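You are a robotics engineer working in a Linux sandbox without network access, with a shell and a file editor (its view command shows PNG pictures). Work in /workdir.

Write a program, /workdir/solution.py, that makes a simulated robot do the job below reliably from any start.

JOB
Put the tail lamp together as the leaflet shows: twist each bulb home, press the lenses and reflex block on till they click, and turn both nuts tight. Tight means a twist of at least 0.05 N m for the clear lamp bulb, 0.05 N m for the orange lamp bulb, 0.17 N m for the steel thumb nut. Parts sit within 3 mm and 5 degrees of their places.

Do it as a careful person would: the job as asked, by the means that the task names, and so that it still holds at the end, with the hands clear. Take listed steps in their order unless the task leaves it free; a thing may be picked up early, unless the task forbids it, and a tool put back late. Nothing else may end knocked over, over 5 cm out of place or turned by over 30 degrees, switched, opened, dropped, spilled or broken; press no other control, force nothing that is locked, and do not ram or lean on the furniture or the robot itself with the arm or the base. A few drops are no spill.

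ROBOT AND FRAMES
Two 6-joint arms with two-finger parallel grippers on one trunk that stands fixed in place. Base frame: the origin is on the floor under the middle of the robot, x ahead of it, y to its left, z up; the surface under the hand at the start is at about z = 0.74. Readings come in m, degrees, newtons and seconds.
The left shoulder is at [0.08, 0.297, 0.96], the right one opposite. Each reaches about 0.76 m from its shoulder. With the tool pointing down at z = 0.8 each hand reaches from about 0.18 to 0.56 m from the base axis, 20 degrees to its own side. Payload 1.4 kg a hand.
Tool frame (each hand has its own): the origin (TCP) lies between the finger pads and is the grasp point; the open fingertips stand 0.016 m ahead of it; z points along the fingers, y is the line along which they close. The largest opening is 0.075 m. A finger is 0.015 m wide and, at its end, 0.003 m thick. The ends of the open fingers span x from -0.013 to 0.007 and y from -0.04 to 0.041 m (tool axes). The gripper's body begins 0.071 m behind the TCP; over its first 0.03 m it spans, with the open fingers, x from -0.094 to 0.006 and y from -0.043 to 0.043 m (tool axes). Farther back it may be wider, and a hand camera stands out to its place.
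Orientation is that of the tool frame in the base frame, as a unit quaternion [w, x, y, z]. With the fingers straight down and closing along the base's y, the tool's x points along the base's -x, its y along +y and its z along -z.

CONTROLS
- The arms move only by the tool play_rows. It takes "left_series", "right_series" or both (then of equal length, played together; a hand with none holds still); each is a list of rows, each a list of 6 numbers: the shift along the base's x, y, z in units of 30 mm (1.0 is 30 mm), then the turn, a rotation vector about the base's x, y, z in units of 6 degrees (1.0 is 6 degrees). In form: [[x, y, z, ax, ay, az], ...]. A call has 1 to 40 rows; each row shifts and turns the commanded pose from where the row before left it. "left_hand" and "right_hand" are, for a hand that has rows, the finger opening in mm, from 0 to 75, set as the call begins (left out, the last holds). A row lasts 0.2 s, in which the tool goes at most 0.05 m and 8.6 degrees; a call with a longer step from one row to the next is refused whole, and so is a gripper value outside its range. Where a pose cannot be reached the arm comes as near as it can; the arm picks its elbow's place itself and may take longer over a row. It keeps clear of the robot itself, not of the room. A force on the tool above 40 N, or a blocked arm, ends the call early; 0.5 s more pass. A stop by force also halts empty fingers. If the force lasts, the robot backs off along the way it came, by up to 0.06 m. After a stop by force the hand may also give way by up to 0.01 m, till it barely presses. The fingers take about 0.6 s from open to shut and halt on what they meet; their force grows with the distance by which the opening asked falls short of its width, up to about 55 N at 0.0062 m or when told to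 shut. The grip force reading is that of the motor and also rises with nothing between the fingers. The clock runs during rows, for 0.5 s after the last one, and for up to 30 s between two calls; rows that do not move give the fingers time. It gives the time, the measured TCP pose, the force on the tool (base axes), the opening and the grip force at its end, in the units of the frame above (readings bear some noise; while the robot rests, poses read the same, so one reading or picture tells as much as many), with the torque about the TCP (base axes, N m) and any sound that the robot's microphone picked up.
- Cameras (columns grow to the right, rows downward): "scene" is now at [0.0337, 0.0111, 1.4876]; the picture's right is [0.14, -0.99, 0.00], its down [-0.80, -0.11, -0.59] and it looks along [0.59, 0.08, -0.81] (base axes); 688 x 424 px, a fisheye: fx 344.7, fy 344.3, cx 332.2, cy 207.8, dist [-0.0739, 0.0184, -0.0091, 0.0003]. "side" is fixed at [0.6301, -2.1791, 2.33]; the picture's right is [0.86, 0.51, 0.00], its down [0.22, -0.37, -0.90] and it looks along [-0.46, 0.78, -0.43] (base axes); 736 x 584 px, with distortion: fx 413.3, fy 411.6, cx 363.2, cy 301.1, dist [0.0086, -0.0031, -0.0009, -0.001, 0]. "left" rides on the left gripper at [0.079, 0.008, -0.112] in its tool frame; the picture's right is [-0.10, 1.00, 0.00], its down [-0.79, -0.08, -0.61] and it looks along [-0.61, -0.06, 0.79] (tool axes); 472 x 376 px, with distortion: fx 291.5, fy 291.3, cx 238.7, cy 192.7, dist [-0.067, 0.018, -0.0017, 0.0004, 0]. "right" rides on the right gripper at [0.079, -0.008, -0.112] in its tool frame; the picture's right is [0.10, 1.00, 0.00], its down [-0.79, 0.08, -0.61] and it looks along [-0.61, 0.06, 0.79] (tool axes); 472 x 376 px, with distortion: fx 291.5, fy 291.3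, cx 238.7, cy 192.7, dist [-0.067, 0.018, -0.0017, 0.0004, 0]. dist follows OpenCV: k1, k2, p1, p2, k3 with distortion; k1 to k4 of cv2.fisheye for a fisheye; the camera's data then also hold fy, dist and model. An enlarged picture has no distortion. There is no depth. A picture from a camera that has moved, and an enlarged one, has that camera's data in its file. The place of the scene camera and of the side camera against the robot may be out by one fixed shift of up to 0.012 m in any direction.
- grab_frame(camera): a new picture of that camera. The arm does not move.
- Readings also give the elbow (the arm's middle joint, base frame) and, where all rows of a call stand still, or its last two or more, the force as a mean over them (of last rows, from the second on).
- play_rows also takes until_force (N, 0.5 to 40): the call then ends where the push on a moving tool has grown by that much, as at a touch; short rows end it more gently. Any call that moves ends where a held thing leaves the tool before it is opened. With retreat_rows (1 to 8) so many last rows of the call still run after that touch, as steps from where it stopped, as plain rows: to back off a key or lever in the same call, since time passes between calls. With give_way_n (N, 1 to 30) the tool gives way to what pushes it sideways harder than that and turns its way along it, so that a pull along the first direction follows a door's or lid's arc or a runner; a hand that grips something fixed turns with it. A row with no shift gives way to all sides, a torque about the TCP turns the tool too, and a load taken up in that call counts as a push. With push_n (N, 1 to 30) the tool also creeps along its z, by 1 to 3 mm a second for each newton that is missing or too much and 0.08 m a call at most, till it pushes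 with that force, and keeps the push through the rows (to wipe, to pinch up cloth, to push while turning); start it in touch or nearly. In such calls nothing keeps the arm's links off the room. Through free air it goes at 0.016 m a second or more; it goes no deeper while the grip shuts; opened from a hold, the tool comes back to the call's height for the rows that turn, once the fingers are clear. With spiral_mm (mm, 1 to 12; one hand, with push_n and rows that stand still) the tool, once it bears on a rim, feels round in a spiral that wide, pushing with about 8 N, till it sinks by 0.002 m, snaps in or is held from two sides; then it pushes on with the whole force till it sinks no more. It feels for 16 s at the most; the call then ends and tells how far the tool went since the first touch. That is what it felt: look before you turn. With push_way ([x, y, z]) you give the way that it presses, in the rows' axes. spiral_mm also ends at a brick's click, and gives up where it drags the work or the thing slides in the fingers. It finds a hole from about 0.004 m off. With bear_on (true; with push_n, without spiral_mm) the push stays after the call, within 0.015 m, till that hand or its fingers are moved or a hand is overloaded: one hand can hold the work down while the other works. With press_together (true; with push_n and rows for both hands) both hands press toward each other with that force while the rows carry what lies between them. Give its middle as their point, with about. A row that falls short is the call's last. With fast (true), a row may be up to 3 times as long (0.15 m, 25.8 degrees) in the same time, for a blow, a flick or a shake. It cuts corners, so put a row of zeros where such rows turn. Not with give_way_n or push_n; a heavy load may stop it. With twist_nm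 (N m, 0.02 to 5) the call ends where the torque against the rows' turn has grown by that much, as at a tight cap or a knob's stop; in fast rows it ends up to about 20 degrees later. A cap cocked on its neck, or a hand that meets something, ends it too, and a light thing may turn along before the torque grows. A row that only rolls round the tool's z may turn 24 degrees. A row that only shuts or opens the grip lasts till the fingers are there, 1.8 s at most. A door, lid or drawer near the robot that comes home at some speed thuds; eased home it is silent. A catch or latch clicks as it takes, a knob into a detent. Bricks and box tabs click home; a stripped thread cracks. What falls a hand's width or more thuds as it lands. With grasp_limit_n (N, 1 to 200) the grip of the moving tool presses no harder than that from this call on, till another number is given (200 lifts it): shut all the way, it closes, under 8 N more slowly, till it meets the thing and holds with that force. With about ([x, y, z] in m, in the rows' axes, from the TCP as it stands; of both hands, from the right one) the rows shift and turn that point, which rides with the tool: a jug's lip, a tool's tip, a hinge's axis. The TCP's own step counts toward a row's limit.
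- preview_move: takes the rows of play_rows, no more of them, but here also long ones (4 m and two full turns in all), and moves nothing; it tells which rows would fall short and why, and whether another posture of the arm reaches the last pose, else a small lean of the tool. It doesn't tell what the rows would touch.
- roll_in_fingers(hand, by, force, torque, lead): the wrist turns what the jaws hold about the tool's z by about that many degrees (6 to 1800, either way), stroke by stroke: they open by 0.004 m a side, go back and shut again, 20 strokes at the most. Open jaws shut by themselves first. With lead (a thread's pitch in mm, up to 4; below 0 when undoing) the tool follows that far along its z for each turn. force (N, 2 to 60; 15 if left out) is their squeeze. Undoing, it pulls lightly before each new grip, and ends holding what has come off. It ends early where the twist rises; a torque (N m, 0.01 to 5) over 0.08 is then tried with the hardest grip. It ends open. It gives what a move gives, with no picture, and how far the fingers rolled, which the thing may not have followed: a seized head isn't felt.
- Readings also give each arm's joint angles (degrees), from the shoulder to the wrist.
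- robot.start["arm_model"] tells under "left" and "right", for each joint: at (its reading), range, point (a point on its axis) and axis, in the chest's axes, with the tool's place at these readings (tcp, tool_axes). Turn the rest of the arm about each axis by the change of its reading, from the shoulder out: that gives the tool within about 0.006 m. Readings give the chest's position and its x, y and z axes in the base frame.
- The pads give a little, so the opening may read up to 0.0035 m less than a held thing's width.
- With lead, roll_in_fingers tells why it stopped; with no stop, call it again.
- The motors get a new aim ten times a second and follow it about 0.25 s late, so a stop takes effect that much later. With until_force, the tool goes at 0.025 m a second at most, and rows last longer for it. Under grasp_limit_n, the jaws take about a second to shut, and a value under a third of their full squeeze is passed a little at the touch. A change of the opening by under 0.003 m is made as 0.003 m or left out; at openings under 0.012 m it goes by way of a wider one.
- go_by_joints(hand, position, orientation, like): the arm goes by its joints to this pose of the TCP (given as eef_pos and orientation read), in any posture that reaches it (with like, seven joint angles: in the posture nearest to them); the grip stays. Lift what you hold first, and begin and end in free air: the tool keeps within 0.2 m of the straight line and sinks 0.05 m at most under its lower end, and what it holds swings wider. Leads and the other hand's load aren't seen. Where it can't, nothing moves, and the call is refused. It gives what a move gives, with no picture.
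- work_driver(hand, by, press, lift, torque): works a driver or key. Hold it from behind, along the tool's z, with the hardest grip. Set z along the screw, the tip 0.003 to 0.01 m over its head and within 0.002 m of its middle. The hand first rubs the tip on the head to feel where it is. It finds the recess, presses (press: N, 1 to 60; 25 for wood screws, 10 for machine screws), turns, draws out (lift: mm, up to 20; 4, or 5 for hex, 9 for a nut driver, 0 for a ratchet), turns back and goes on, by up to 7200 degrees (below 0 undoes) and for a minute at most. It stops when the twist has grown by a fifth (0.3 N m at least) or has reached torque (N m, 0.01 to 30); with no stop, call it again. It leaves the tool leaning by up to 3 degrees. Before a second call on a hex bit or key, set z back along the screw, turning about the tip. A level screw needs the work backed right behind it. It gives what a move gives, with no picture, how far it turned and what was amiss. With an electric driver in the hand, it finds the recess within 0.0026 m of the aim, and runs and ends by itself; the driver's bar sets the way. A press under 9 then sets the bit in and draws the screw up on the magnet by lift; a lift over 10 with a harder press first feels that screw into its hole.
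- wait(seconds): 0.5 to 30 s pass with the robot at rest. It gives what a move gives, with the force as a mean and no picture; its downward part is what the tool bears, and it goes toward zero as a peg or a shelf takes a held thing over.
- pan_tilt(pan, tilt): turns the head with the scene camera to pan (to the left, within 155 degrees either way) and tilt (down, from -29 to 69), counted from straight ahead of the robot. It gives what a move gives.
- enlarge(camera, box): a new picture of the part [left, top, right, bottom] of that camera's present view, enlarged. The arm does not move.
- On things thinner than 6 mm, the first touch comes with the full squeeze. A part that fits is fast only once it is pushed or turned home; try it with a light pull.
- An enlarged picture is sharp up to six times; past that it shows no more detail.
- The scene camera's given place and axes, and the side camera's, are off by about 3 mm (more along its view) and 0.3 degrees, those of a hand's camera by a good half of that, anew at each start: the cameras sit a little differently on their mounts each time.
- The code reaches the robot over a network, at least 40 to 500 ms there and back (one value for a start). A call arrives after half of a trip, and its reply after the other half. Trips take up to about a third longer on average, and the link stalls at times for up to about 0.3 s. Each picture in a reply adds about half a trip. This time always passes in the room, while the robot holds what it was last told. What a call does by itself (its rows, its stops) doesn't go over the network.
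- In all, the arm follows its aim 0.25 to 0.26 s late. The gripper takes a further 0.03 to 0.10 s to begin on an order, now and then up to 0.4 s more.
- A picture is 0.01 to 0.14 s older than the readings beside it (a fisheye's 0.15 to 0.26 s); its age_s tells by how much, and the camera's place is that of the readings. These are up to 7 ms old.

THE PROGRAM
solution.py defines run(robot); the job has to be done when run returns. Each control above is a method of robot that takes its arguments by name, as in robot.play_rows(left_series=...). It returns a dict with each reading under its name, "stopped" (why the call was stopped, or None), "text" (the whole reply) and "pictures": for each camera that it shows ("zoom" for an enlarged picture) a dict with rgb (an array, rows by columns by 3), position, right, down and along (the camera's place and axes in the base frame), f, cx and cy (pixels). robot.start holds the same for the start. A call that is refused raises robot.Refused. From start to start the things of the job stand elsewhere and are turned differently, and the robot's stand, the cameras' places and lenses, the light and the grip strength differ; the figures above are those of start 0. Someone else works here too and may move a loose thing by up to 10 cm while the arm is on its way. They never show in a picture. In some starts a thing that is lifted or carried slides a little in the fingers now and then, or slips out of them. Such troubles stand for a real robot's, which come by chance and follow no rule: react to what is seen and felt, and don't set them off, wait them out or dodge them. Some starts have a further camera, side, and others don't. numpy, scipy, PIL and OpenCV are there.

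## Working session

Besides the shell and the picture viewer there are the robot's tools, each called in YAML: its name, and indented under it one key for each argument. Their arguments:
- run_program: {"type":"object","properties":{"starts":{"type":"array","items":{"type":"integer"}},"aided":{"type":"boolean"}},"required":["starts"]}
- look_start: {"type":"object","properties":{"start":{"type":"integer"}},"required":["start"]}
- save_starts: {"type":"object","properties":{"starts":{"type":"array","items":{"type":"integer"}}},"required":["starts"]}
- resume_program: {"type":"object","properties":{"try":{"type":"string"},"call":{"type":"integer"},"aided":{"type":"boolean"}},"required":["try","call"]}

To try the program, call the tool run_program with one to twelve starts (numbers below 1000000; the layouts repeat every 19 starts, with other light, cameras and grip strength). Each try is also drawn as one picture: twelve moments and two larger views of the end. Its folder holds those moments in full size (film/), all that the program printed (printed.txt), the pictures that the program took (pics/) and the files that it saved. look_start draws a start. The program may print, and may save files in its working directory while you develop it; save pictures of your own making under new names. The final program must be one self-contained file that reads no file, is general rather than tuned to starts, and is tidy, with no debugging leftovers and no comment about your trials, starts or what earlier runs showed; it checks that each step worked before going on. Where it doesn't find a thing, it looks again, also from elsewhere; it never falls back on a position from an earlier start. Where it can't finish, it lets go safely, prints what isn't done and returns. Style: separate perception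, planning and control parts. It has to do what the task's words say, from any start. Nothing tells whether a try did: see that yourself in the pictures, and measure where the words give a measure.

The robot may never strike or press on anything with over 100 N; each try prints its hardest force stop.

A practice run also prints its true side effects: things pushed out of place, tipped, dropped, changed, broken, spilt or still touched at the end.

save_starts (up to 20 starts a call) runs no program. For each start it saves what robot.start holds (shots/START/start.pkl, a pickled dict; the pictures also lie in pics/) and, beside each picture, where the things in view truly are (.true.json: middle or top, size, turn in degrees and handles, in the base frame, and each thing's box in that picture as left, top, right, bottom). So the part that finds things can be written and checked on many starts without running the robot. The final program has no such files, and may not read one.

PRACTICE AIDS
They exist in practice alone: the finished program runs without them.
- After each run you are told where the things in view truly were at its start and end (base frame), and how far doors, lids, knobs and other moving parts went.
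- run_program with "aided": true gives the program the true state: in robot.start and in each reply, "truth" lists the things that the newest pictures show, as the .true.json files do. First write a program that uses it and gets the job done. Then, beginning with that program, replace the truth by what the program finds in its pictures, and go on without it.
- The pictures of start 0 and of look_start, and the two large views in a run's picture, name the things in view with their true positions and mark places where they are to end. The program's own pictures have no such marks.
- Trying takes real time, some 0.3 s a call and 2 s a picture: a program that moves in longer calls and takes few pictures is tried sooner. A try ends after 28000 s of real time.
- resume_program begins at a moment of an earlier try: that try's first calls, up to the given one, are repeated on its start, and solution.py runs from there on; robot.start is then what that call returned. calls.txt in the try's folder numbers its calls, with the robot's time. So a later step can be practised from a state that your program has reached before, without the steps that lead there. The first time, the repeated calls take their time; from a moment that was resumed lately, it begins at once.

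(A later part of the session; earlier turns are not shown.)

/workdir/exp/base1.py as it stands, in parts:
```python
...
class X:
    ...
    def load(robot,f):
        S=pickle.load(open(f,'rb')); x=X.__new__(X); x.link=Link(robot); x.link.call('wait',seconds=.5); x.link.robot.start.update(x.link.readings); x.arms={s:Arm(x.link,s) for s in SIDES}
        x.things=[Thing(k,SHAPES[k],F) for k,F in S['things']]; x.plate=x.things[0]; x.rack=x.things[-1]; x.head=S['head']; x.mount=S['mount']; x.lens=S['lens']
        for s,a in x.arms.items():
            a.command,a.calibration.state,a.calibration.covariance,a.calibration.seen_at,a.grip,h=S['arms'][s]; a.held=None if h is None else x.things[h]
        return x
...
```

```bash
cd /workdir && cat src/h_arm.py exp/base1.py exp/base2.py
```

```text
# =============================================================================
# Control: the arms
# =============================================================================

WIDEST = 0.075
STILL = [0.0] * 6


class Calibration:
    """Kalman filter for the way from an arm's readings to where its tool truly is.

    Its state: an offset for each joint, the sag of four joints under their load, the place of the
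    arm's root, and a rest that holds only near the posture in which it was seen."""

    REST = np.r_[[0.7 * MM] * 3, [0.2 * DEG] * 3]
    MASSES = (1.2, 0.8, 0.4, 0.8)       # at the elbow, the two wrist joints and in the gripper

    def __init__(self, kinematics):
        self.kinematics = kinematics
        self.state = np.r_[np.zeros(6), np.array([0.05, 0.02, 0.35, 0.05]) * DEG, np.zeros(12)]
        self.covariance = np.diag(np.r_[np.array([0.7, 1.0, 1.0, 2.0, 2.0, 2.0]) * DEG,
                                        np.array([0.04, 0.05, 0.3, 0.3]) * DEG,
                                        [6 * MM] * 2, 3 * MM, [0.3 * DEG] * 3, self.REST] ** 2)
        self.seen_at = np.zeros(6)

    def loads(self, joints):
        tool, points, axes = self.kinematics.chain(joints)
        masses = zip(self.MASSES, (points[2], points[3], points[4], points[5] + 0.07 * tool[:3, 2]), (2, 3, 4, 6))
        moments = sum(mass * (place - points) * (np.arange(6) < count)[:, None] for mass, place, count in masses)
        return np.sum(axes * np.cross(moments, -9.8 * EZ), axis=1)[1:5]

    def offsets(self, joints):
        return self.state[:6] + np.r_[0, self.state[6:10] * self.loads(joints), 0]

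    def nearness(self, joints):
        return np.exp(-np.linalg.norm(joints - self.seen_at) / (60 * DEG))

    @property
    def root(self):
        return small_motion(self.state[10:16], self.kinematics.root)

    def true_pose(self, read):
        joints = self.kinematics.solve(read)[0]
        tool = self.root @ self.kinematics.forward(joints + self.offsets(joints))
        return small_motion(self.state[16:] * self.nearness(joints), tool[:3, 3]) @ tool

    def read_pose(self, tool):
        joints = self.kinematics.solve(inverse(self.root) @ tool)[0]
        rest = self.state[16:] * self.nearness(joints - self.offsets(joints))
        joints = self.kinematics.solve(inverse(self.root) @ small_motion(-rest, tool[:3, 3]) @ tool)[0]
        return self.kinematics.forward(joints - self.offsets(joints - self.offsets(joints)))

    def _sensitivity(self, joints):
        """Moves the filter's rest to this posture; gives the tool's shift and turn for a change of state."""
        keep = np.r_[np.ones(16), np.full(6, 0.97 * self.nearness(joints))]
        self.state = self.state * np.r_[np.ones(16), np.full(6, self.nearness(joints))]
        self.covariance = (self.covariance * np.outer(keep, keep)
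                           + np.diag(np.r_[np.zeros(16), self.REST ** 2] * (1 - keep ** 2)))
        self.seen_at = joints
        true = joints + self.offsets(joints)
        jacobian, root = self.kinematics.jacobian(true), np.eye(6)
        root[:3, 3:] = np.cross(np.eye(3), self.kinematics.forward(true)[:3, 3] - self.kinematics.root).T
        return np.hstack([jacobian, jacobian[:, 1:5] * self.loads(joints), root, np.eye(6)])

    def doubt(self, read):
        """Covariance of the true pose about the TCP."""
        sensitivity = self._sensitivity(self.kinematics.solve(read)[0])
        return sensitivity @ self.covariance @ sensitivity.T

    def learn(self, read, seen, information):
        """Takes in that the tool was seen at this pose."""
        for final in (False, True):
            sensitivity = self._sensitivity(self.kinematics.solve(read)[0])
            doubt = sensitivity @ self.covariance @ sensitivity.T
            gain = self.covariance @ sensitivity.T @ np.linalg.inv(doubt)
            self.state = self.state + gain @ np.concatenate(difference(seen, self.true_pose(read)))
            if final:
                left = np.linalg.inv(np.linalg.inv(doubt) + information)
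                self.covariance = self.covariance - gain @ (doubt - left) @ gain.T


class Arm:
    """One arm: what it reads, where it truly is, and its plain moves."""

    def __init__(self, link, side):
        self.link, self.side = link, side
        self.kinematics = Kinematics(side)
        self.calibration = Calibration(self.kinematics)
        self.command = self.read
        self.held, self.grip = None, None       # the thing in the fingers and its pose in tool axes

    def reading(self, name):
        return self.link.readings[f"{self.side}_{name}"]

    @property
    def read(self):
        w, x, y, z = self.reading("orientation")
        return pose(self.reading("eef_pos"), Rotation.from_quat([x, y, z, w]).as_matrix())

    @property
    def tool(self):
        return self.calibration.true_pose(self.read)

    @property
    def opening(self):
        return self.reading("opening")

    def solve(self, tools):
        """Joints and their room for true poses."""
        offsets = self.calibration.offsets(np.array([0, 45, 70, 45, 0, 0]) * DEG)
        return self.kinematics.solve(inverse(self.calibration.root) @ tools, offsets)

    def forward(self, joints):
        return self.calibration.root @ self.kinematics.forward(joints)

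    def hand(self):
        return hand_things(self.tool, self.opening, self.kinematics.mirror)

    def body(self):
        """The hand and the links, as things that hide others."""
        _, points, axes = self.kinematics.chain(self.solve(self.tool)[0])
        links = []
        for shape, start, end in zip((LINK, LINK, WRIST), points[1:4], points[2:5]):
            z = unit(end - start)
            frame = pose(start, np.stack([np.cross(axes[1], z), axes[1], z], axis=1))
            links.append(Thing("arm", shape, self.calibration.root @ frame, 10 * MM))
        return self.hand() + links

    def play(self, commands, opening=None, pause=0, stride=0.04, **options):
        """Leads the commanded pose through these poses, given as the arm reads them."""
        rows, last = [], self.command
        for command in commands:
            shift, angle = difference(command, last)
            count = int(max(np.linalg.norm(shift) / stride, np.linalg.norm(angle) / (8.3 * DEG))) + 1
            rows += [(np.r_[shift / 0.03, angle / (6 * DEG)] / count).tolist()] * count
            last = command
        rows += [STILL] * (pause or not rows)
        if opening is not None:
            options[f"{self.side}_hand"] = float(np.clip(opening, 0, WIDEST) / MM)
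        for first in range(0, len(rows), 40):
            reply = self.link.call("play_rows", **{f"{self.side}_series": rows[first:first + 40]}, **options)
            if reply["stopped"] or "out of reach" in reply["text"]:
                self.command = self.read
                return False
        self.command = last
        return True

    def follow(self, tools, **options):
        """Leads the tool through these true poses."""
        return self.play([self.calibration.read_pose(tool) for tool in tools], **options)

    def nudge(self, shift, angle=(0, 0, 0), **options):
        return self.play([turned(shifted(self.command, shift), angle)], **options)
import os, time, pickle, json
np.set_printoptions(precision=1,suppress=True,linewidth=220)
LOG=open('log.txt','w')
def log(*a): print(*a,file=LOG,flush=True)
DOWN=np.diag([-1.,1,-1])
class Link:
    def __init__(self,robot): self.robot=robot; self.readings=dict(robot.start); self.n=0; self.extra=''
    def call(self,name,**kw):
        r=getattr(self.robot,name)(**kw); self.n+=1
        self.readings.update({k:v for k,v in r.items() if k!='pictures'})
        ex={k:v for k,v in r.items() if k not in self.robot.start and 'joints allow' not in k and k not in('truth','taken') and 'mean force' not in k and 'times' not in k}
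        if ex or r['stopped']: log('   !!',self.n,r['stopped'],ex)
        return r
def cam_frame(p):
    U,_,V=np.linalg.svd(np.stack([p['right'],p['down'],p['along']],1)); return pose(p['position'],U@V)
def rawproj(p,F,P):
    x,y,z=carry(inverse(F),P); rr=np.hypot(x,y); k=p['dist']
    if p['model']=='fisheye':
        th=np.arctan2(rr,z); t=th*(1+k[0]*th**2+k[1]*th**4+k[2]*th**6+k[3]*th**8)
    else:
        th=rr/z; t=th*(1+k[0]*th**2+k[1]*th**4)
    return p['cx']+p['f']*t*x/rr,p['cy']+p['fy']*t*y/rr
class X:
    def __init__(self,robot):
        self.link=Link(robot); self.arms={s:Arm(self.link,s) for s in SIDES}
        self.lens={c:{k:v for k,v in p.items()} for c,p in robot.start['pictures'].items()}
        self.mount={s:inverse(self.arms[s].read)@cam_frame(self.lens[s]) for s in SIDES}
        for a in self.arms.values(): self.park(a)
        self.link.call('pan_tilt',pan=0,tilt=55); g=self.link.call('grab_frame',camera='scene')
        self.head=cam_frame(g['pictures']['scene']); tr=g['truth']; tr=tr['things'] if isinstance(tr,dict) else tr
        self.things=[]
        st=int(os.getcwd().split('start')[-1].split('_')[0])
        tr=[x for x in tr if x['name']!='leaflet']
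        for c in EXTRA.get(st%19,[]):
            if not any(np.hypot(x['centre'][0]-c[0],x['centre'][1]-c[1])<.01 for x in tr): tr.append(dict(name='nut',centre=c,yaw=0))
        for x in tr:
            k=x['name'].split()[-1]; t=Thing(k,SHAPES[k],pose([*x['centre'][:2],.74],turn(EZ*x['yaw']*DEG))); t.name=x['name']; self.things.append(t)
        self.plate=pl=self.things[0]
        sv=[self.scene(pl.position+[0,y,0],190) for y in (-.3,0,.3)]
        f=align(sv,[t for t in self.things if t.kind!='bulb'],[],pl.position,spread(.008,.4*DEG))
        self.head=inverse(f.motion)@self.head
        for v in sv: v.frame=self.head
        self.rack=Thing('rack',SHAPES['rack'],pl.frame@pose([0,-.105,0])); self.things.append(self.rack)
        for t in self.things:
            oth=[o for o in self.things if o is not t and o.kind not in('bulb','rack')]; c=[t.frame]
            if t.kind=='bulb': c=[pose(t.position+[0,0,.0107],turn(EZ*a*DEG)@turn(EY*80*DEG))@pose([0,0,-.024]) for a in range(0,360,30)]
            if t.kind=='rack': c=[t.frame@pose([a,b,0]) for a in np.arange(-.08,.09,.02) for b in (-.012,.012)]
            v=[min(sv,key=lambda v:np.abs(v.project(t.position)[0]-344).max())]
            fs=[(align(v,[t.at(F)],oth,t.position,spread([.002,.002,1e-5] if t.kind!='rack' else [.01,.01,1e-5],[1e-5,1e-5,10*DEG if t.kind=='bulb' else 2*DEG])),F) for F in c]
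            f,F=max(fs,key=lambda a:a[0].support()); t.frame=f.motion@F
    def kind(self,k): return [t for t in self.things if t.kind==k]
    def park(self,a): self.jmove(a,pose([.25,.52*a.kinematics.mirror,.95],turn(EZ*a.kinematics.mirror*45*DEG)@DOWN))
    def pic(self,cam,F,P,w):
        p=self.lens[cam]; H,W=p['rgb'].shape[:2]
        if P is None: box=[0,0,W,H]
        else:
            u,v=rawproj(p,F,P); h=w if cam=='scene' else w*376/472
            u=np.clip(u,w/2,W-w/2); v=np.clip(v,h/2,H-h/2); box=[int(u-w/2),int(v-h/2),int(u+w/2),int(v+h/2)]
        g=self.link.call('enlarge',camera=cam,box=box); self.truth=g.get('truth') or []
        return View(g['pictures']['zoom'],F)
    def tr(self,P,k=None):
        t=self.truth['things'] if isinstance(self.truth,dict) else self.truth
        t=[x for x in t if k is None or x['name'].endswith(k)]
        if not t: return None
        x=min(t,key=lambda x:np.linalg.norm(np.array(x['centre'])-P)); return x['name'][-9:],x['centre'],x['yaw'],x['tilt'],{a:b for a,b in x.items() if a not in('name','centre','yaw','tilt','size','box')}
    def scene(self,P,w=110): return self.pic('scene',self.head,P,w)
    def hand(self,a,P=None,w=200): return self.pic(a.side,a.tool@self.mount[a.side],P,w)
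    def screens(self,a):
        h=a.hand(); h[2]=Thing('hand',PALM0,h[2].frame,.002)
        return h+([a.held.at(a.tool@a.grip)] if a.held else [])
    def locate(self,a,only=None):
        v=self.hand(a); T=a.tool; prior=a.calibration.doubt(a.read)*4+spread(.002,.2*DEG)
        f=align([v],only or [t for t in self.things if t is not a.held],self.screens(a)+([t for t in self.things if t not in only and t is not a.held] if only else []),T[:3,3],prior)
        a.calibration.learn(a.read,inverse(f.motion)@T,np.linalg.inv(np.linalg.inv(f.information/30+np.eye(6))+spread(.0003,.25*DEG)))
        v.frame=a.tool@self.mount[a.side]
        log('  locate',self.link.n,f.step[:3]*1e3,f.step[3:]/DEG,'sup %.2f sur %.1f'%(f.support(),f.surprise)); return v
    def inhand(self,a,w=220):
        c=carry(a.tool@a.grip,(a.held.shape.solids[-1].low+a.held.shape.solids[-1].high)/2)
        v=self.hand(a,c,w); t=a.held.at(a.tool@a.grip)
        f=align([v],[t],self.screens(a)[:3],a.tool[:3,3],spread(.002,[2*DEG,4*DEG,2*DEG],a.tool[:3,:3]))
        a.grip=inverse(a.tool)@f.motion@t.frame; a.held.frame=a.tool@a.grip
        log('  inhand',self.link.n,f.step[:3]*1e3,f.step[3:]/DEG,'sup %.2f'%f.support(),self.tr(c,a.held.kind))
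    def jmove(self,a,G,**kw):
        q0=a.solve(a.calibration.true_pose(a.command))[0]; q1,room=a.solve(G); assert room>0,(q1/DEG,room/DEG)
        n=int(np.abs(q1-q0).max()/DEG/6)+1
        a.follow([a.forward(q0+(q1-q0)*t) for t in np.linspace(0,1,n+1)[1:]],**kw)
    def tool(self,a,P,psi,th,g=(0,0,0),absolute=False):
        P=np.array(P); az=0 if absolute else np.arctan2(P[1]-a.kinematics.root[1],P[0]-.06)
        return pose(P,turn(EZ*(az+psi*DEG))@turn(-EY*th*DEG)@DOWN)@pose(-np.array(g)*MM)
    def settle(self,a,G,tol=.0006,tz=.001,n=8,pt=None):
        for i in range(n):
            d,w=difference(G,a.tool)
            e=d if pt is None else carry(G,pt)-carry(a.tool,pt)
            if np.hypot(*e[:2])<tol and abs(e[2])<tz and np.linalg.norm(w)<1*DEG: break
            a.nudge(d*.7,w*.7)
        self.show(a,'settle%d'%i,G)
    def show(self,a,tag,G):
        d,w=difference(a.tool,G); K=a.kinematics; q=K.solve(a.read)[0]
        log(tag,self.link.n,self.link.readings['clock'],'d',d*1e3,w/DEG,'cmd',difference(a.command,a.read)[0]*1e3,'F',a.reading('ft_force'),a.reading('wrist_torque'),'op %.1f'%(a.opening*1e3),a.reading('gripper_force'))
        DATA.append((K.solve(a.command)[0]-q,K.jacobian(q).T@np.r_[a.reading('ft_force'),a.reading('wrist_torque')]))
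    def pick(self,a,t,G,op,force):
        self.jmove(a,shifted(a.tool,EZ*max(0,.87-a.tool[2,3]))); self.jmove(a,shifted(G,EZ*(.87-G[2,3])),opening=op); self.locate(a)
        a.follow([shifted(G,EZ*.035)]); self.locate(a); self.settle(a,shifted(G,EZ*.035),.0015,.004)
        a.nudge(-EZ*.033,stride=.01); self.settle(a,G,.001)
        a.play([],opening=0,pause=5,grasp_limit_n=force); self.show(a,'grip',G)
        a.held=t; a.grip=inverse(a.tool)@t.frame
        a.follow([shifted(G,EZ*.04)],stride=.015); self.show(a,'lift',G); self.inhand(a,300 if t.kind=='lens' else 200)
        self.jmove(a,shifted(a.tool,EZ*(.88-a.tool[2,3])))
    def release(self,a,op,up=.06):
        a.held.frame=a.tool@a.grip; a.held=None
        a.play([],opening=op,pause=2); a.follow([shifted(a.tool,EZ*up)],stride=.015)
    def save(self):
        l=self.link.robot; self.link.robot=None; pickle.dump(dict(things=[(t.kind,t.frame) for t in self.things],head=self.head,mount=self.mount,lens=self.lens,arms={s:(a.command,a.calibration.state,a.calibration.covariance,a.calibration.seen_at,a.grip,self.things.index(a.held) if a.held else None) for s,a in self.arms.items()}),open('state%d.pkl'%self.link.n,'wb')); self.link.robot=l; log('SAVED',self.link.n)
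    @staticmethod
    def load(robot,f):
        S=pickle.load(open(f,'rb')); x=X.__new__(X); x.link=Link(robot); x.link.call('wait',seconds=.5); x.link.robot.start.update(x.link.readings); x.arms={s:Arm(x.link,s) for s in SIDES}
        x.things=[Thing(k,SHAPES[k],F) for k,F in S['things']]; x.plate=x.things[0]; x.rack=x.things[-1]; x.head=S['head']; x.mount=S['mount']; x.lens=S['lens']
        for s,a in x.arms.items():
            a.command,a.calibration.state,a.calibration.covariance,a.calibration.seen_at,a.grip,h=S['arms'][s]; a.held=None if h is None else x.things[h]
        return x
DATA=[]
EXTRA={18:[(0.539,0.277),(0.628,0.191)]}
PALM0=bare_shape(box_corners((-98, 7), (-46, 46), (-95, -60)))
def goalf(a,seat,h=0):
    t=a.held; F=a.tool@a.grip
    if t.kind in('lens','block'): S=seat
    else:
        z=F[:3,2]; S=pose(seat[:3,3],turn(unit(np.cross(z,EZ))*angle_between(z,EZ))@F[:3,:3])
    return shifted(S,EZ*h)@inverse(a.grip)
def txt(x): log('     TEXT',[l for l in x.link.readings['text'].split('\n') if l.split(':')[0] not in x.link.robot.start])
def wiggle(a,tip,mode,amp,n=24):
    K=a.kinematics; C=a.command; q=K.solve(C)[0]; out=[]
    J=K.jacobian(q); lever=C[:3,:3]@tip; Jt=J[:3]+np.cross(J[3:].T,lever).T
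    for i in range(1,n+1):
        r=amp*np.sin(np.pi*i/n)**.7 if i<n else 0; d=r*np.array([np.cos(i*1.35),np.sin(i*1.35),0])
        if mode=='cart': out.append(shifted(C,d))
        else:
            dq=np.zeros(6); dq[3:5]=np.linalg.solve(Jt[:2,3:5],d[:2]); out.append(K.forward(q+dq))
    return out
def trials(x,a,seat,entry,cases,w=200):
    rng=np.random.default_rng(0); B=turn(-EZ*a.solve(a.tool)[0][0])
    def err(): return B@((a.tool@a.grip)[:3,3]-(x.plate.frame@seat)[:3,3])*1e3
    def loc():
        a.calibration.covariance[16:19,16:19]+=np.eye(3)*1e-6; x.locate(a,[x.plate])
    for mode,amp,D in cases:
        S=x.plate.frame@seat
        a.follow([goalf(a,S,entry+.02)],stride=.015); a.follow([goalf(a,S,entry+.001)],stride=.01,pause=1); loc(); x.inhand(a,w); g0=a.grip; e0=err()
        d=goalf(a,S)[:3,3]-a.tool[:3,3]
        a.nudge(d+EZ*(entry-D+.003),stride=.006,pause=1); loc(); e1=err(); r=[]
        for k in range(2):
            if err()[2]<entry*1e3-4: break
            if k: a.nudge((goalf(a,S)[:3,3]-a.tool[:3,3])*[1,1,0])
            a.play(wiggle(a,a.grip[:3,3],mode,amp),pause=1); loc(); r.append(err())
        x.inhand(a,w)
        log('TRIAL',mode,amp,D,'hover',e0,'down',e1,'wig',*r,'Fz',a.reading('ft_force')[2],'slip',difference(a.grip,g0)[1]/DEG,x.tr(S[:3,3],a.held.kind)[3:])
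def strokes(x,a,local,kind,n,psis,th,g,op,force,press,parts=1,**kw):
    def c(): return carry(x.plate.frame,local)
    def rep(): x.hand(a,c()); log(x.link.readings['clock'],x.tr(c(),kind),x.tr(c(),'plate')[1:3])
    def T(psi,dz=0): return x.tool(a,c()+EZ*dz,psi,th,g)
    def loc(): a.calibration.covariance[16:19,16:19]+=np.eye(3)*1e-6; x.locate(a,[x.plate])
    for i in range(n):
        a.play([],opening=op,pause=1)
        now=wrap(heading(a.tool)-heading(T(0)))/DEG
        a.follow([T(p) for p in np.linspace(now,psis[0],int(abs(now-psis[0])/8)+2)],pause=1); loc(); a.follow([T(psis[0])],opening=0,grasp_limit_n=force,pause=3); x.show(a,'gripped',T(psis[0]))
        ps=np.linspace(*psis,int(abs(psis[0]-psis[1])/8)+2)
        for part in np.array_split(ps,parts):
            a.follow([T(p,-press) for p in part],pause=3,**kw); x.show(a,'turned %d'%part[-1],T(part[-1])); rep()
SLACK=np.array([.25,.45,.05,.05,.15,.12])*DEG
def creep(a,d,w=(0,0,0),**kw):
    """true relative move with play compensation"""
    K=a.kinematics; c=K.solve(a.command)[0]
    if not hasattr(a,'y') or a.ycmd is not a.command: a.y=np.clip(K.solve(a.read)[0],c-SLACK,c+SLACK)
    dq=K.solve(turned(shifted(K.forward(a.y),d),w))[0]-a.y
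    a.y=a.y+dq; c=a.y+SLACK*np.clip(dq/(.05*DEG),-1,1)
    a.play([K.forward(c)],pause=1,**kw); a.ycmd=a.command
def peck(x,a,ref,local,entry,w=200,n=6,depth=.008):
    B=turn(-EZ*a.solve(a.tool)[0][0]); S=lambda: ref.frame@local
    def err(): return (a.tool@a.grip)[:3,3]-S()[:3,3]
    def loc(): a.calibration.covariance[16:19,16:19]+=np.eye(3)*1e-6; x.locate(a,[x.plate,x.rack] if ref is x.rack else [ref])
    loc(); a.follow([goalf(a,S(),entry+.012)],stride=.015,pause=1); loc(); x.inhand(a,w)
    for k in range(n):
        for h in (.006,.003,.002,.0015):
            e=err()
            if h<.003 and np.hypot(*e[:2])<.0006: break
            creep(a,-e+EZ*min(entry+h,e[2])); loc(); log('hover',B@err()*1e3)
        creep(a,-err()+EZ*(entry-depth),stride=.004); loc(); x.inhand(a,w); log('peck',B@err()*1e3,a.reading('ft_force'))
        if err()[2]<entry-.004: return True
        creep(a,EZ*(depth+.008)); loc()
def curve(x,a,c,kind,steps):
    h0=heading(a.read)
    for s in steps:
        if s=='open': a.play([],opening=a.opening+.008,pause=3)
        elif isinstance(s,tuple): a.play([],opening=0,pause=5,grasp_limit_n=s[0])
        else:
            n=int(abs(s)/8)+1; p=carry(a.read@inverse(a.tool),c); a.play([turned(a.command,-EZ*s*DEG*(k+1)/n,p) for k in range(n)],pause=4)
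        x.hand(a,c); t=x.tr(c,kind); r=x.link.readings
        log(s,'read %.1f lag %.1f'%(wrap(h0-heading(a.read))/DEG,difference(a.read,a.command)[1][2]/DEG),'Tz',a.reading('wrist_torque')[2],'op %.1f'%(a.opening*1e3),a.reading('gripper_force'),t[1:4],x.tr(c,'plate')[1:3])
    log([k for k in r if k not in x.link.robot.start])
```

```bash
cd /workdir && rm -f dev/fit0.pkl dev/fit1.pkl; df -h . | tail -1; du -sh runs; for f in exp/e5.py exp/e6.py exp/e9.py exp/e10.py exp/e11.py exp/e12.py dev/mont.py dev/plot.py dev/build.py dev/layouts.py; do echo "## $f"; cat $f; done; ls view shots/0 shots/0/pics
```

```text
/dev/vda        252G  2.0G   80G   3% /
500M	runs
## exp/e5.py
def insert(x,a,seat,entry,tries=4,lift=.05):
    """seat: goal frame of held; entry: height above seat where contact begins"""
    t=a.held
    def goal(h):
        F=a.tool@a.grip
        if t.kind in('lens','block'): S=seat
        else:
            z=F[:3,2]; S=pose(seat[:3,3],turn(unit(np.cross(z,EZ))*angle_between(z,EZ))@F[:3,:3])
        return shifted(S,EZ*h)@inverse(a.grip)
    x.locate(a,[x.plate]); a.follow([goal(entry+.012)],stride=.015); x.locate(a,[x.plate]); x.inhand(a,300 if t.kind=='lens' else 200)
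    for k in range(tries):
        G=goal(0)
        x.settle(a,shifted(G,EZ*(entry+.002)),.0005,.0012,pt=a.grip[:3,3])
        for i in range(3):
            a.nudge(-EZ*.005); x.show(a,'down',G)
        if a.tool[2,3]<G[2,3]+entry-.002: break
        x.locate(a,[x.plate]); x.inhand(a,300 if t.kind=='lens' else 200); x.show(a,'stuck',goal(0))
        a.follow([shifted(G,EZ*(entry+.005))])
    return G
def run(robot):
    x=X(robot); L=x.arms['left']; R=x.arms['right']; P=x.plate.frame
    t=x.kind('reflector')[1]
    x.pick(L,t,x.tool(L,t.position+[0,0,.020],0,15,(-2,0,6)),.068,15)
    seat=P@pose([BAYS[0]*MM,0,BOSS_TOP*MM])
    x.jmove(L,x.tool(L,seat[:3,3]+[0,0,.09],0,15,(-2,0,6)))
    G=insert(x,L,seat,.0153)
    for i in range(3): L.nudge(-EZ*.005); x.show(L,'down',G)
    x.release(L,.06); x.hand(L,seat[:3,3]); log(x.tr(seat[:3,3],'reflector'))
    # nut
    t=x.kind('nut')[0]
    x.pick(L,t,x.tool(L,t.position+[0,0,.010],0,5,(-1,0,9)),.045,20)
    seat=P@pose([STUDS[0]*MM,0,(PLATE_TOP+RIM_TOP)*MM])
    x.jmove(L,x.tool(L,seat[:3,3]+[0,0,.07],60,5,(-1,0,9)))
    G=insert(x,L,seat,.014); x.inhand(L); x.save()
    c=(L.tool@L.grip)[:3,3]
    for i in range(6):
        L.play([turned(L.command,-EZ*k*7*DEG,L.read[:3,3]) for k in (1,2,3)]); x.show(L,'turn',G)
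    x.inhand(L)
    x.release(L,.04); x.hand(L,seat[:3,3]); log(x.tr(seat[:3,3],'nut'),x.tr(seat[:3,3],'plate'))
    x.jmove(L,shifted(L.tool,EZ*.05)); x.park(L)
    # lens
    t=x.kind('lens')[1]; az=heading(t.frame)/DEG
    x.pick(R,t,x.tool(R,t.position+[0,0,.045],az,10,(-2,0,4),True),.075,30)
    seat=P@pose([BAYS[3]*MM,0,PLATE_TOP*MM],turn(EZ*np.pi))
    x.jmove(R,shifted(seat,EZ*.07)@inverse(R.grip))
    G=insert(x,R,seat,.0052); x.inhand(R,300); x.save()
    for i in range(8): R.nudge(-EZ*.01); x.show(R,'press',G)
    x.inhand(R,300); R.follow([G]); x.show(R,'relax',G)
    x.release(R,.07); x.hand(R,seat[:3,3],300); log(x.tr(seat[:3,3],'lens'),x.tr(seat[:3,3],'plate'))
    pickle.dump(DATA,open('data.pkl','wb'))
## exp/e6.py
def goalf(a,seat,h=0):
    t=a.held; F=a.tool@a.grip
    if t.kind in('lens','block'): S=seat
    else:
        z=F[:3,2]; S=pose(seat[:3,3],turn(unit(np.cross(z,EZ))*angle_between(z,EZ))@F[:3,:3])
    return shifted(S,EZ*h)@inverse(a.grip)
def txt(x): log('     TEXT',[l for l in x.link.readings['text'].split('\n') if l.split(':')[0] not in x.link.robot.start])
def insert(x,a,seat,entry,off=(0,0,0),push=8,sp=4):
    t=a.held; w=300 if t.kind=='lens' else 200
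    x.locate(a,[x.plate]); a.follow([goalf(a,seat,entry+.012)],stride=.015); x.locate(a,[x.plate]); x.inhand(a,w)
    G=goalf(a,seat)
    x.settle(a,shifted(G,EZ*(entry+.002)+off),.0007,.0012,pt=a.grip[:3,3]); x.save()
    for k in range(2):
        a.play([],pause=5,push_n=push,spiral_mm=sp,push_way=[0,0,-1]); a.command=a.read; x.show(a,'spiral',G); txt(x)
        x.inhand(a,w)
        if a.tool[2,3]<G[2,3]+entry-.004: break
    a.play([],pause=3); x.show(a,'still',G)
    return G
def run(robot):
    x=X(robot); L=x.arms['left']; R=x.arms['right']; P=x.plate.frame
    if 'start18' in os.getcwd():
        t=x.kind('reflector')[1]
        x.pick(L,t,x.tool(L,t.position+[0,0,.020],0,15,(-2,0,6)),.068,15)
        seat=P@pose([BAYS[0]*MM,0,BOSS_TOP*MM])
        x.jmove(L,x.tool(L,seat[:3,3]+[0,0,.09],0,15,(-2,0,6)))
        G=insert(x,L,seat,.0153,np.array([.0015,.0015,0]))
        x.release(L,.06); x.hand(L,seat[:3,3]); log(x.tr(seat[:3,3],'reflector'))
        t=x.kind('nut')[0]
        x.pick(L,t,x.tool(L,t.position+[0,0,.010],0,5,(0,0,8)),.045,30)
        seat=P@pose([STUDS[0]*MM,0,(PLATE_TOP+RIM_TOP)*MM])
        x.jmove(L,x.tool(L,seat[:3,3]+[0,0,.07],60,5,(-1,0,9)))
        G=insert(x,L,seat,.014); x.save()
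        for i in range(6):
            L.play([turned(L.command,-EZ*k*7*DEG,L.read[:3,3]) for k in (1,2,3)]); x.show(L,'turn',G); txt(x)
        x.inhand(L)
        x.release(L,.04); x.hand(L,seat[:3,3]); log(x.tr(seat[:3,3],'nut'),x.tr(seat[:3,3],'plate'))
    else:
        t=x.kind('lens')[0]; az=heading(t.frame)/DEG
        x.pick(R,t,x.tool(R,t.position+[0,0,.045],az,20,(-2,0,4),True),.075,45)
        seat=P@pose([BAYS[3]*MM,0,PLATE_TOP*MM],turn(EZ*np.pi))
        x.jmove(R,shifted(seat,EZ*.07)@inverse(R.grip))
        G=insert(x,R,seat,.0052,np.array([.0015,.0015,0]),30)
        x.release(R,.07); x.hand(R,seat[:3,3],300); log(x.tr(seat[:3,3],'lens'),x.tr(seat[:3,3],'plate'))
        t=x.kind('block')[0]; az=heading(t.frame)/DEG
        x.pick(R,t,x.tool(R,t.position+[0,0,.018],az,0,(0,0,6),True),.075,45)
        seat=P@pose([BLOCK_BAY*MM,0,PLATE_TOP*MM])
        x.jmove(R,shifted(seat,EZ*.09)@inverse(R.grip))
        G=insert(x,R,seat,.0052,np.zeros(3),30)
        x.release(R,.07); x.hand(R,seat[:3,3],300); log(x.tr(seat[:3,3],'block'),x.tr(seat[:3,3],'plate'))
## exp/e9.py
def run(robot):
    x=X(robot); L=x.arms['left']; R=x.arms['right']; P=x.plate.frame
    t=x.kind('reflector')[1]
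    x.pick(L,t,x.tool(L,t.position+[0,0,.020],0,15,(-2,0,4)),.068,45)
    seat=pose([BAYS[0]*MM,0,BOSS_TOP*MM])
    x.jmove(L,x.tool(L,(P@seat)[:3,3]+[0,0,.09],0,15,(-2,0,6))); x.locate(L)
    m='cart' if 'start18' in os.getcwd() else 'wrist'
    trials(x,L,seat,.0153,[(m,amp,D) for D in (.008,.014) for amp in ((.003,.0045) if m=='cart' else (.002,.0035)) for _ in range(4)])
    x.release(L,.06)
## exp/e10.py
def run(robot):
    x=X.load(robot,'/workdir/runs/018_start37/state52.pkl'); L=x.arms['left']; L.held=None
    c=carry(x.plate.frame,[BAYS[0]*MM,0,.054]); x.locate(L,[x.plate]); x.settle(L,x.tool(L,c,45,0,(0,0,2)))
    curve(x,L,c,'bulb',[(35,),50,4,4,3,3,2,2,2,2,2,2,'open',(35,),-2,-2,-2,-2,-2,10,3,3,3,3,'open',(200,),3,3,3,'open'])
## exp/e11.py
def run(robot):
    x=X(robot); L=x.arms['left']; P=x.plate.frame
    best=[]
    for t in x.kind('bulb'):
        c=carry(t.frame,[0,0,GLASS_MIDDLE*MM]); z=-t.frame[:3,2]; az=np.arctan2(z[1],z[0])/DEG
        for a,th in ((az,40),(az+180,-32)):
            G=x.tool(L,c,a,th,(0,0,7),True); room=min(L.solve(G)[1],L.solve(shifted(G,EZ*.13))[1]); grip=inverse(G)@t.frame
            for b in (0,1):
              for yaw in range(0,360,10):
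                S=P@pose([BAYS[b]*MM,0,.017],turn(EZ*yaw*DEG))@inverse(grip)
                best.append((min(room,L.solve(S)[1],L.solve(shifted(S,EZ*.07))[1]),len(best),t,G,S,b,th))
    best.sort(reverse=True); room,_,t,G,S,b,th=best[0]; log('choice',room/DEG,t.position*1e3,b,th,L.solve(G)[0]/DEG,L.solve(S)[0]/DEG)
    x.pick(L,t,G,.045,20)
    x.jmove(L,shifted(S,EZ*.07)); x.locate(L)
    peck(x,L,x.plate,pose([BAYS[b]*MM,0,SOCKET_TOP*MM]),0)
    x.save()
    for i in range(4): creep(L,-EZ*.006); x.show(L,'down',S); x.inhand(L)
    creep(L,EZ*.01); c=carry(L.tool@L.grip,[0,0,GLASS_MIDDLE*MM]); x.release(L,.04,.05); x.hand(L,c); log(x.tr(c,'bulb'))
    x.jmove(L,shifted(L.tool,EZ*.04)); x.jmove(L,x.tool(L,c+EZ*.06,45,0)); x.locate(L); L.follow([x.tool(L,c+EZ*.025,45,0)]); x.locate(L,[x.plate]); L.follow([x.tool(L,c+EZ*.004,45,0)]); x.save()
    strokes(x,L,carry(inverse(x.plate.frame),c),'bulb',1,(45,-75),0,(0,0,4),.04,15,.006,8,twist_nm=.1)
## exp/e12.py
KP=np.array([80,80,80,10,10,10.])
def run(robot):
    x=X(robot); a=x.arms['right']; K=a.kinematics
    c=carry(x.plate.frame,[BLOCK_BAY*MM,0,BOSS_TOP*MM])
    for th in (30,42):
        G=x.tool(a,c,0,th,(3,0,16)); x.jmove(a,shifted(G,EZ*.12),opening=.012); x.locate(a); a.follow([shifted(G,EZ*.03)]); x.locate(a); a.follow([shifted(G,-EZ*.005)],stride=.01,pause=2)
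        B=turn(-EZ*K.solve(a.read)[0][0]); log('q',K.solve(a.read)[0]/DEG)
        def rep(tag):
            q=K.solve(a.read)[0]; F=np.r_[a.reading('ft_force'),a.reading('wrist_torque')]
            f=align([x.hand(a)],[x.plate],x.screens(a)+x.things[1:],a.tool[:3,3],spread(.005,1*DEG)); T=inverse(f.motion)@a.tool
            log(tag,'F',B@F[:3],'dq',(K.solve(a.command)[0]-q)/DEG,'tau',-K.jacobian(q).T@F,'read',B@difference(a.tool,G)[0]*1e3,'true',B@difference(T,G)[0]*1e3,B@difference(T,G)[1]/DEG)
        rep('touch')
        for F in (6,12,18,24,28,32,20,8,0):
            q=K.solve(a.read)[0]; c0=K.solve(a.command)[0]; c1=q+K.jacobian(q)[:3].T@[0,0,-F]/KP
            a.play([K.forward(c0+(c1-c0)*t) for t in (.25,.5,.75,1)],pause=3); rep('F%d'%F)
        a.follow([shifted(G,EZ*.02)]); a.follow([G],stride=.01)
        for i in range(2): a.play([],pause=15,push_n=28,push_way=[0,0,-1]); a.command=a.read; rep('push_n'); log(x.link.readings['right_mean force'])
        a.follow([shifted(G,EZ*.1)],stride=.02); rep('up')
## dev/mont.py
import sys, cv2, numpy as np
# usage: mont.py out cols scale files...
out=sys.argv[1]; cols=int(sys.argv[2]); sc=float(sys.argv[3]); fs=sys.argv[4:]
ims=[]
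for f in fs:
    im=cv2.imread(f)
    im=cv2.resize(im,None,fx=sc,fy=sc,interpolation=cv2.INTER_AREA if sc<1 else cv2.INTER_CUBIC)
    cv2.putText(im,f.split('/')[-1][:-4],(4,14),0,0.45,(0,255,255),1)
    ims.append(im)
H=max(i.shape[0] for i in ims); W=max(i.shape[1] for i in ims)
rows=(len(ims)+cols-1)//cols
M=np.zeros((rows*H,cols*W,3),np.uint8)
for k,i in enumerate(ims):
    M[k//cols*H:k//cols*H+i.shape[0],k%cols*W:k%cols*W+i.shape[1]]=i
cv2.imwrite(out,M)
## dev/plot.py
import cv2, numpy as np
def panel(sets,xl,yl,title,W=330,H=300):
    im=np.full((H,W,3),255,np.uint8)
    P=lambda x,y:(int((x-xl[0])/(xl[1]-xl[0])*W),int(H-(y-yl[0])/(yl[1]-yl[0])*H))
    def ticks(l):
        s=10**np.floor(np.log10((l[1]-l[0])/2.5)); s=s*(5 if (l[1]-l[0])/s>20 else 2 if (l[1]-l[0])/s>10 else 1)
        return np.arange(np.ceil(l[0]/s),l[1]/s)*s
    for t in ticks(xl): cv2.line(im,P(t,yl[0]),P(t,yl[1]),(225,)*3 if abs(t)>1e-9 else (120,)*3); cv2.putText(im,'%g'%round(t,4),(P(t,0)[0],H-3),0,.33,(0,0,0))
    for t in ticks(yl): cv2.line(im,P(xl[0],t),P(xl[1],t),(225,)*3 if abs(t)>1e-9 else (120,)*3); cv2.putText(im,'%g'%round(t,4),(1,P(0,t)[1]),0,.33,(0,0,0))
    for (x,y),c in zip(sets,[(255,0,0),(0,0,255),(0,160,0),(0,0,0),(200,0,200),(0,160,200)]):
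        for a,b in zip(x,y): cv2.circle(im,P(a,b),2,c,-1)
    cv2.putText(im,title,(30,14),0,.45,(0,0,0)); cv2.rectangle(im,(0,0),(W-1,H-1),(0,0,0)); return im
## dev/build.py
import sys,glob
# usage: build.py [files...]: concatenates into solution.py
fs=sys.argv[1:] or sorted(glob.glob('/workdir/src/*.py'))
open('/workdir/solution.py','w').write('\n\n\n'.join(open(f).read().strip('\n') for f in fs)+'\n')
compile(open('/workdir/solution.py').read(),'s','exec')
## dev/layouts.py
import json, numpy as np, cv2, glob
S=380
def px(p): return (int(330-p[1]*S), int(330-p[0]*S))
ims=[]
for s in range(19):
    im=np.full((340,660,3),235,np.uint8)
    t=json.load(open(f'shots/{s}/pics/000_scene.true.json'))['things']
    for y in (.3,-.3):
        for r in (.02,.486,.55,.72): cv2.circle(im,px((.06,y)),int(r*S),(180,180,180),1)
    pl=t[0]
    a=np.radians(pl['yaw']); R=np.array([[np.cos(a),-np.sin(a)],[np.sin(a),np.cos(a)]])
    loc=np.array([R.T@(np.array(x['centre'][:2])-pl['centre'][:2]) for x in t])
    far=max((min(np.hypot(x['centre'][0]-.06,x['centre'][1]-y) for y in (.3,-.3)),x['name']) for x in t if 'rim' not in x['name'])
    near=min((min(np.hypot(x['centre'][0]-.06,x['centre'][1]-y) for y in (.3,-.3)),x['name']) for x in t)
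    print(s,len(t),loc.min(0).round(3),loc.max(0).round(3),round(far[0],3),far[1],round(near[0],3),near[1],[ (x['name'],x['tilt']) for x in t if 'bulb' not in x['name'] and x['tilt']>2 or 'bulb' in x['name'] and abs(x['tilt']-80)>3])
    for x in t:
        n=x['name']; c=np.array(x['centre'][:2]); a=np.radians(x['yaw']); R=np.array([[np.cos(a),-np.sin(a)],[np.sin(a),np.cos(a)]])
        col=(0,0,220) if 'red' in n else (0,140,255) if 'orange' in n else (200,150,0) if 'clear' in n else (0,0,0)
        if 'bulb' in n or 'nut' in n or 'reflector' in n: cv2.circle(im,px(c),int(x['size'][0]/2*S),col,1 if 'reflector' in n else -1)
        else:
            P=[px(c+R@(np.array(x['size'][:2])/2*k)) for k in ((1,1),(1,-1),(-1,-1),(-1,1))]
            cv2.polylines(im,[np.array(P)],True,col,1)
    cv2.putText(im,str(s),(5,25),0,.8,(0,0,0),2); cv2.rectangle(im,(0,0),(659,339),(0,0,0),1)
    ims.append(im)
while len(ims)<21: ims.append(ims[0]*0)
M=np.vstack([np.hstack(ims[i:i+3]) for i in range(0,21,3)])
cv2.imwrite('view/a.png',cv2.resize(M,None,fx=.75,fy=.75,interpolation=cv2.INTER_AREA))
shots/0:
pics
start.pkl

shots/0/pics:
000_left.json
000_left.png
000_left.true.json
000_right.json
000_right.png
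000_right.true.json
000_scene.json
000_scene.png
000_scene.true.json
000_side.json
000_side.png
000_side.true.json

view:
a.png
b.png
m0.png
m12.png
m16.png
m4.png
m8.png
```

View /workdir/start0/pics/000_scene.png

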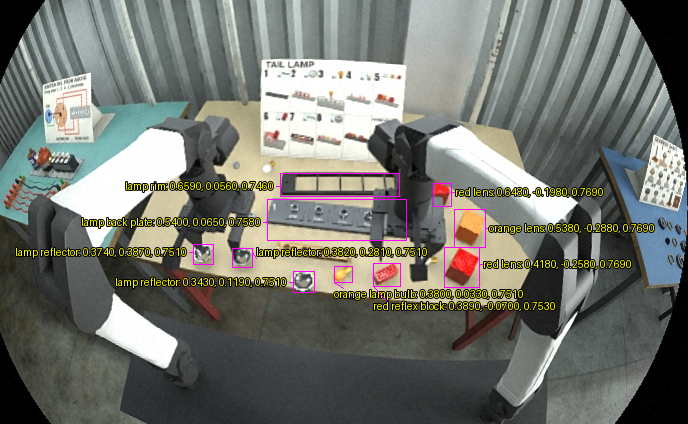

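```bash
cd /workdir && python3 dev/layouts.py | cut -c1-150; python3 - <<'E'
import pickle,numpy as np
for s in range(19):
    S=pickle.load(open(f'shots/{s}/start.pkl','rb'))
    print(s,S['head pan, tilt'],S['left_eef_pos'],S['right_eef_pos'],list(S['pictures']),S['pictures']['scene']['rgb'].shape,round(S['pictures']['scene']['f']),S['pictures']['left']['rgb'].shape,round(S['pictures']['left']['f']))
print(S.keys()); print({k:v for k,v in S['pictures']['scene'].items() if k!='rgb'})
E
```

```text
0 16 [-0.36  -0.197] [0.353 0.15 ] 0.63 clear lamp bulb 0.323 lamp reflector []
1 16 [-0.313 -0.161] [0.395 0.14 ] 0.614 lamp reflector 0.325 orange lamp bulb []
2 16 [-0.44  -0.191] [0.303 0.117] 0.61 lamp reflector 0.298 clear lamp bulb []
3 16 [-0.402 -0.192] [0.465 0.147] 0.673 orange lamp bulb 0.369 clear lamp bulb []
4 16 [-0.428 -0.168] [0.376 0.151] 0.61 red lens 0.328 clear lamp bulb []
5 16 [-0.389 -0.178] [0.461 0.134] 0.625 lamp reflector 0.32 lamp reflector []
6 16 [-0.439 -0.202] [0.4   0.142] 0.617 orange lens 0.311 clear lamp bulb []
7 16 [-0.343 -0.176] [0.485 0.185] 0.631 steel thumb nut 0.311 clear lamp bulb []
8 16 [-0.385 -0.185] [0.448 0.135] 0.634 steel thumb nut 0.385 clear lamp bulb []
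9 16 [-0.437 -0.165] [0.385 0.144] 0.664 lamp reflector 0.388 clear lamp bulb []
10 16 [-0.397 -0.203] [0.36  0.099] 0.746 red lens 0.194 lamp reflector []
11 16 [-0.426 -0.181] [0.357 0.122] 0.561 lamp reflector 0.214 red lens []
12 16 [-0.4   -0.196] [0.427 0.145] 0.641 lamp reflector 0.317 clear lamp bulb []
13 16 [-0.474 -0.173] [0.393 0.188] 0.676 clear lamp bulb 0.27 orange lamp bulb []
14 16 [-0.426 -0.147] [0.482 0.15 ] 0.629 red reflex block 0.347 clear lens []
15 16 [-0.409 -0.183] [0.417 0.148] 0.578 steel thumb nut 0.22 orange lens []
16 16 [-0.393 -0.2  ] [0.425 0.167] 0.683 clear lens 0.359 clear lamp bulb [('clear lamp bulb', 0)]
17 16 [-0.396 -0.175] [0.429 0.162] 0.635 red lens 0.338 steel thumb nut []
18 16 [-0.468 -0.141] [0.444 0.24 ] 0.625 lamp reflector 0.276 lamp reflector []
0 [8.0, 53.7] [0.2939, 0.2618, 0.9578] [0.3252, -0.0757, 0.9578] ['scene', 'right', 'left', 'side'] (424, 688, 3) 345 (376, 472, 3) 292
1 [-12.6, 59.8] [0.2959, 0.1593, 1.0185] [0.3564, -0.1707, 0.9572] ['scene', 'right', 'left'] (424, 688, 3) 345 (376, 472, 3) 292
2 [5.6, 68.8] [0.2846, 0.4286, 0.9567] [0.3433, -0.1952, 0.9577] ['scene', 'right', 'left'] (424, 688, 3) 345 (376, 472, 3) 292
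3 [-20.4, 68.8] [0.2713, 0.4499, 0.9557] [0.252, -0.4763, 0.9574] ['scene', 'right', 'left'] (424, 688, 3) 345 (376, 472, 3) 292
4 [23.9, 65.3] [0.3182, 0.2347, 0.9582] [0.2939, -0.4078, 0.9556] ['scene', 'right', 'left', 'side'] (424, 688, 3) 345 (376, 472, 3) 292
5 [4.5, 68.8] [0.2636, 0.5857, 0.959] [0.2942, -0.4097, 0.9564] ['scene', 'right', 'left'] (424, 688, 3) 345 (376, 472, 3) 292
6 [-2.3, 59.0] [0.2976, 0.1516, 0.9825] [0.3075, -0.1283, 0.9575] ['scene', 'right', 'left', 'side'] (424, 688, 3) 345 (376, 472, 3) 292
7 [-9.0, 66.4] [0.3445, 0.1954, 0.9578] [0.2814, -0.438, 0.9567] ['scene', 'right', 'left'] (424, 688, 3) 345 (376, 472, 3) 292
8 [-22.8, 40.9] [0.3293, 0.5221, 0.9572] [0.3493, -0.1842, 0.9574] ['scene', 'right', 'left', 'side'] (424, 688, 3) 345 (376, 472, 3) 292
9 [-13.9, 49.9] [0.3417, 0.2485, 1.005] [0.2857, -0.4263, 0.957] ['scene', 'right', 'left', 'side'] (424, 688, 3) 345 (376, 472, 3) 292
10 [-11.1, 68.7] [0.3547, 0.175, 0.9582] [0.2615, -0.4618, 0.9555] ['scene', 'right', 'left'] (424, 688, 3) 345 (376, 472, 3) 292
11 [-37.2, 49.4] [0.3059, 0.3801, 0.954] [0.3043, -0.2508, 0.9813] ['scene', 'right', 'left'] (424, 688, 3) 345 (376, 472, 3) 292
12 [6.6, 39.9] [0.3506, 0.1816, 0.9575] [0.3282, -0.0747, 0.9574] ['scene', 'right', 'left'] (424, 688, 3) 345 (376, 472, 3) 292
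13 [-10.2, 55.6] [0.294, 0.4095, 0.9557] [0.2948, -0.2629, 0.9577] ['scene', 'right', 'left'] (424, 688, 3) 345 (376, 472, 3) 292
14 [-20.8, 68.8] [0.261, 0.4636, 0.9573] [0.3011, -0.1441, 1.0101] ['scene', 'right', 'left'] (424, 688, 3) 345 (376, 472, 3) 292
15 [6.7, 44.8] [0.2734, 0.0285, 0.9584] [0.2757, -0.2819, 0.9864] ['scene', 'right', 'left', 'side'] (424, 688, 3) 345 (376, 472, 3) 292
16 [-23.0, 44.8] [0.2583, 0.4718, 0.9785] [0.2672, -0.4593, 0.9563] ['scene', 'right', 'left'] (424, 688, 3) 345 (376, 472, 3) 292
17 [18.8, 68.8] [0.262, 0.4643, 0.9571] [0.312, -0.1176, 0.9579] ['scene', 'right', 'left'] (424, 688, 3) 345 (376, 472, 3) 292
18 [-3.4, 45.4] [0.242, 0.4845, 0.9835] [0.2793, -0.4382, 0.9563] ['scene', 'right', 'left'] (424, 688, 3) 345 (376, 472, 3) 292
dict_keys(['stopped', 'text', 'clock', 'left_eef_pos', 'left_orientation', 'left_ft_force', 'left_wrist_torque', 'left_opening', 'left_gripper_force', 'left_joint angles', 'left_elbow', 'right_eef_pos', 'right_orientation', 'right_ft_force', 'right_wrist_torque', 'right_opening', 'right_gripper_force', 'right_joint angles', 'right_elbow', 'chest position', 'chest axes', 'head pan, tilt', 'pictures', 'arm_model'])
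{'position': array([ 0.0432, -0.0053,  1.5   ]), 'right': array([-0.059 , -0.9983,  0.    ]), 'down': array([-0.7108,  0.042 , -0.7021]), 'along': array([ 0.7009, -0.0414, -0.7121]), 'f': 344.7, 'cx': 332.2, 'cy': 207.8, 'fy': 344.3, 'dist': array([-0.0739,  0.0184, -0.0091,  0.0003]), 'model': 'fisheye', 'age_s': 0.221}
```

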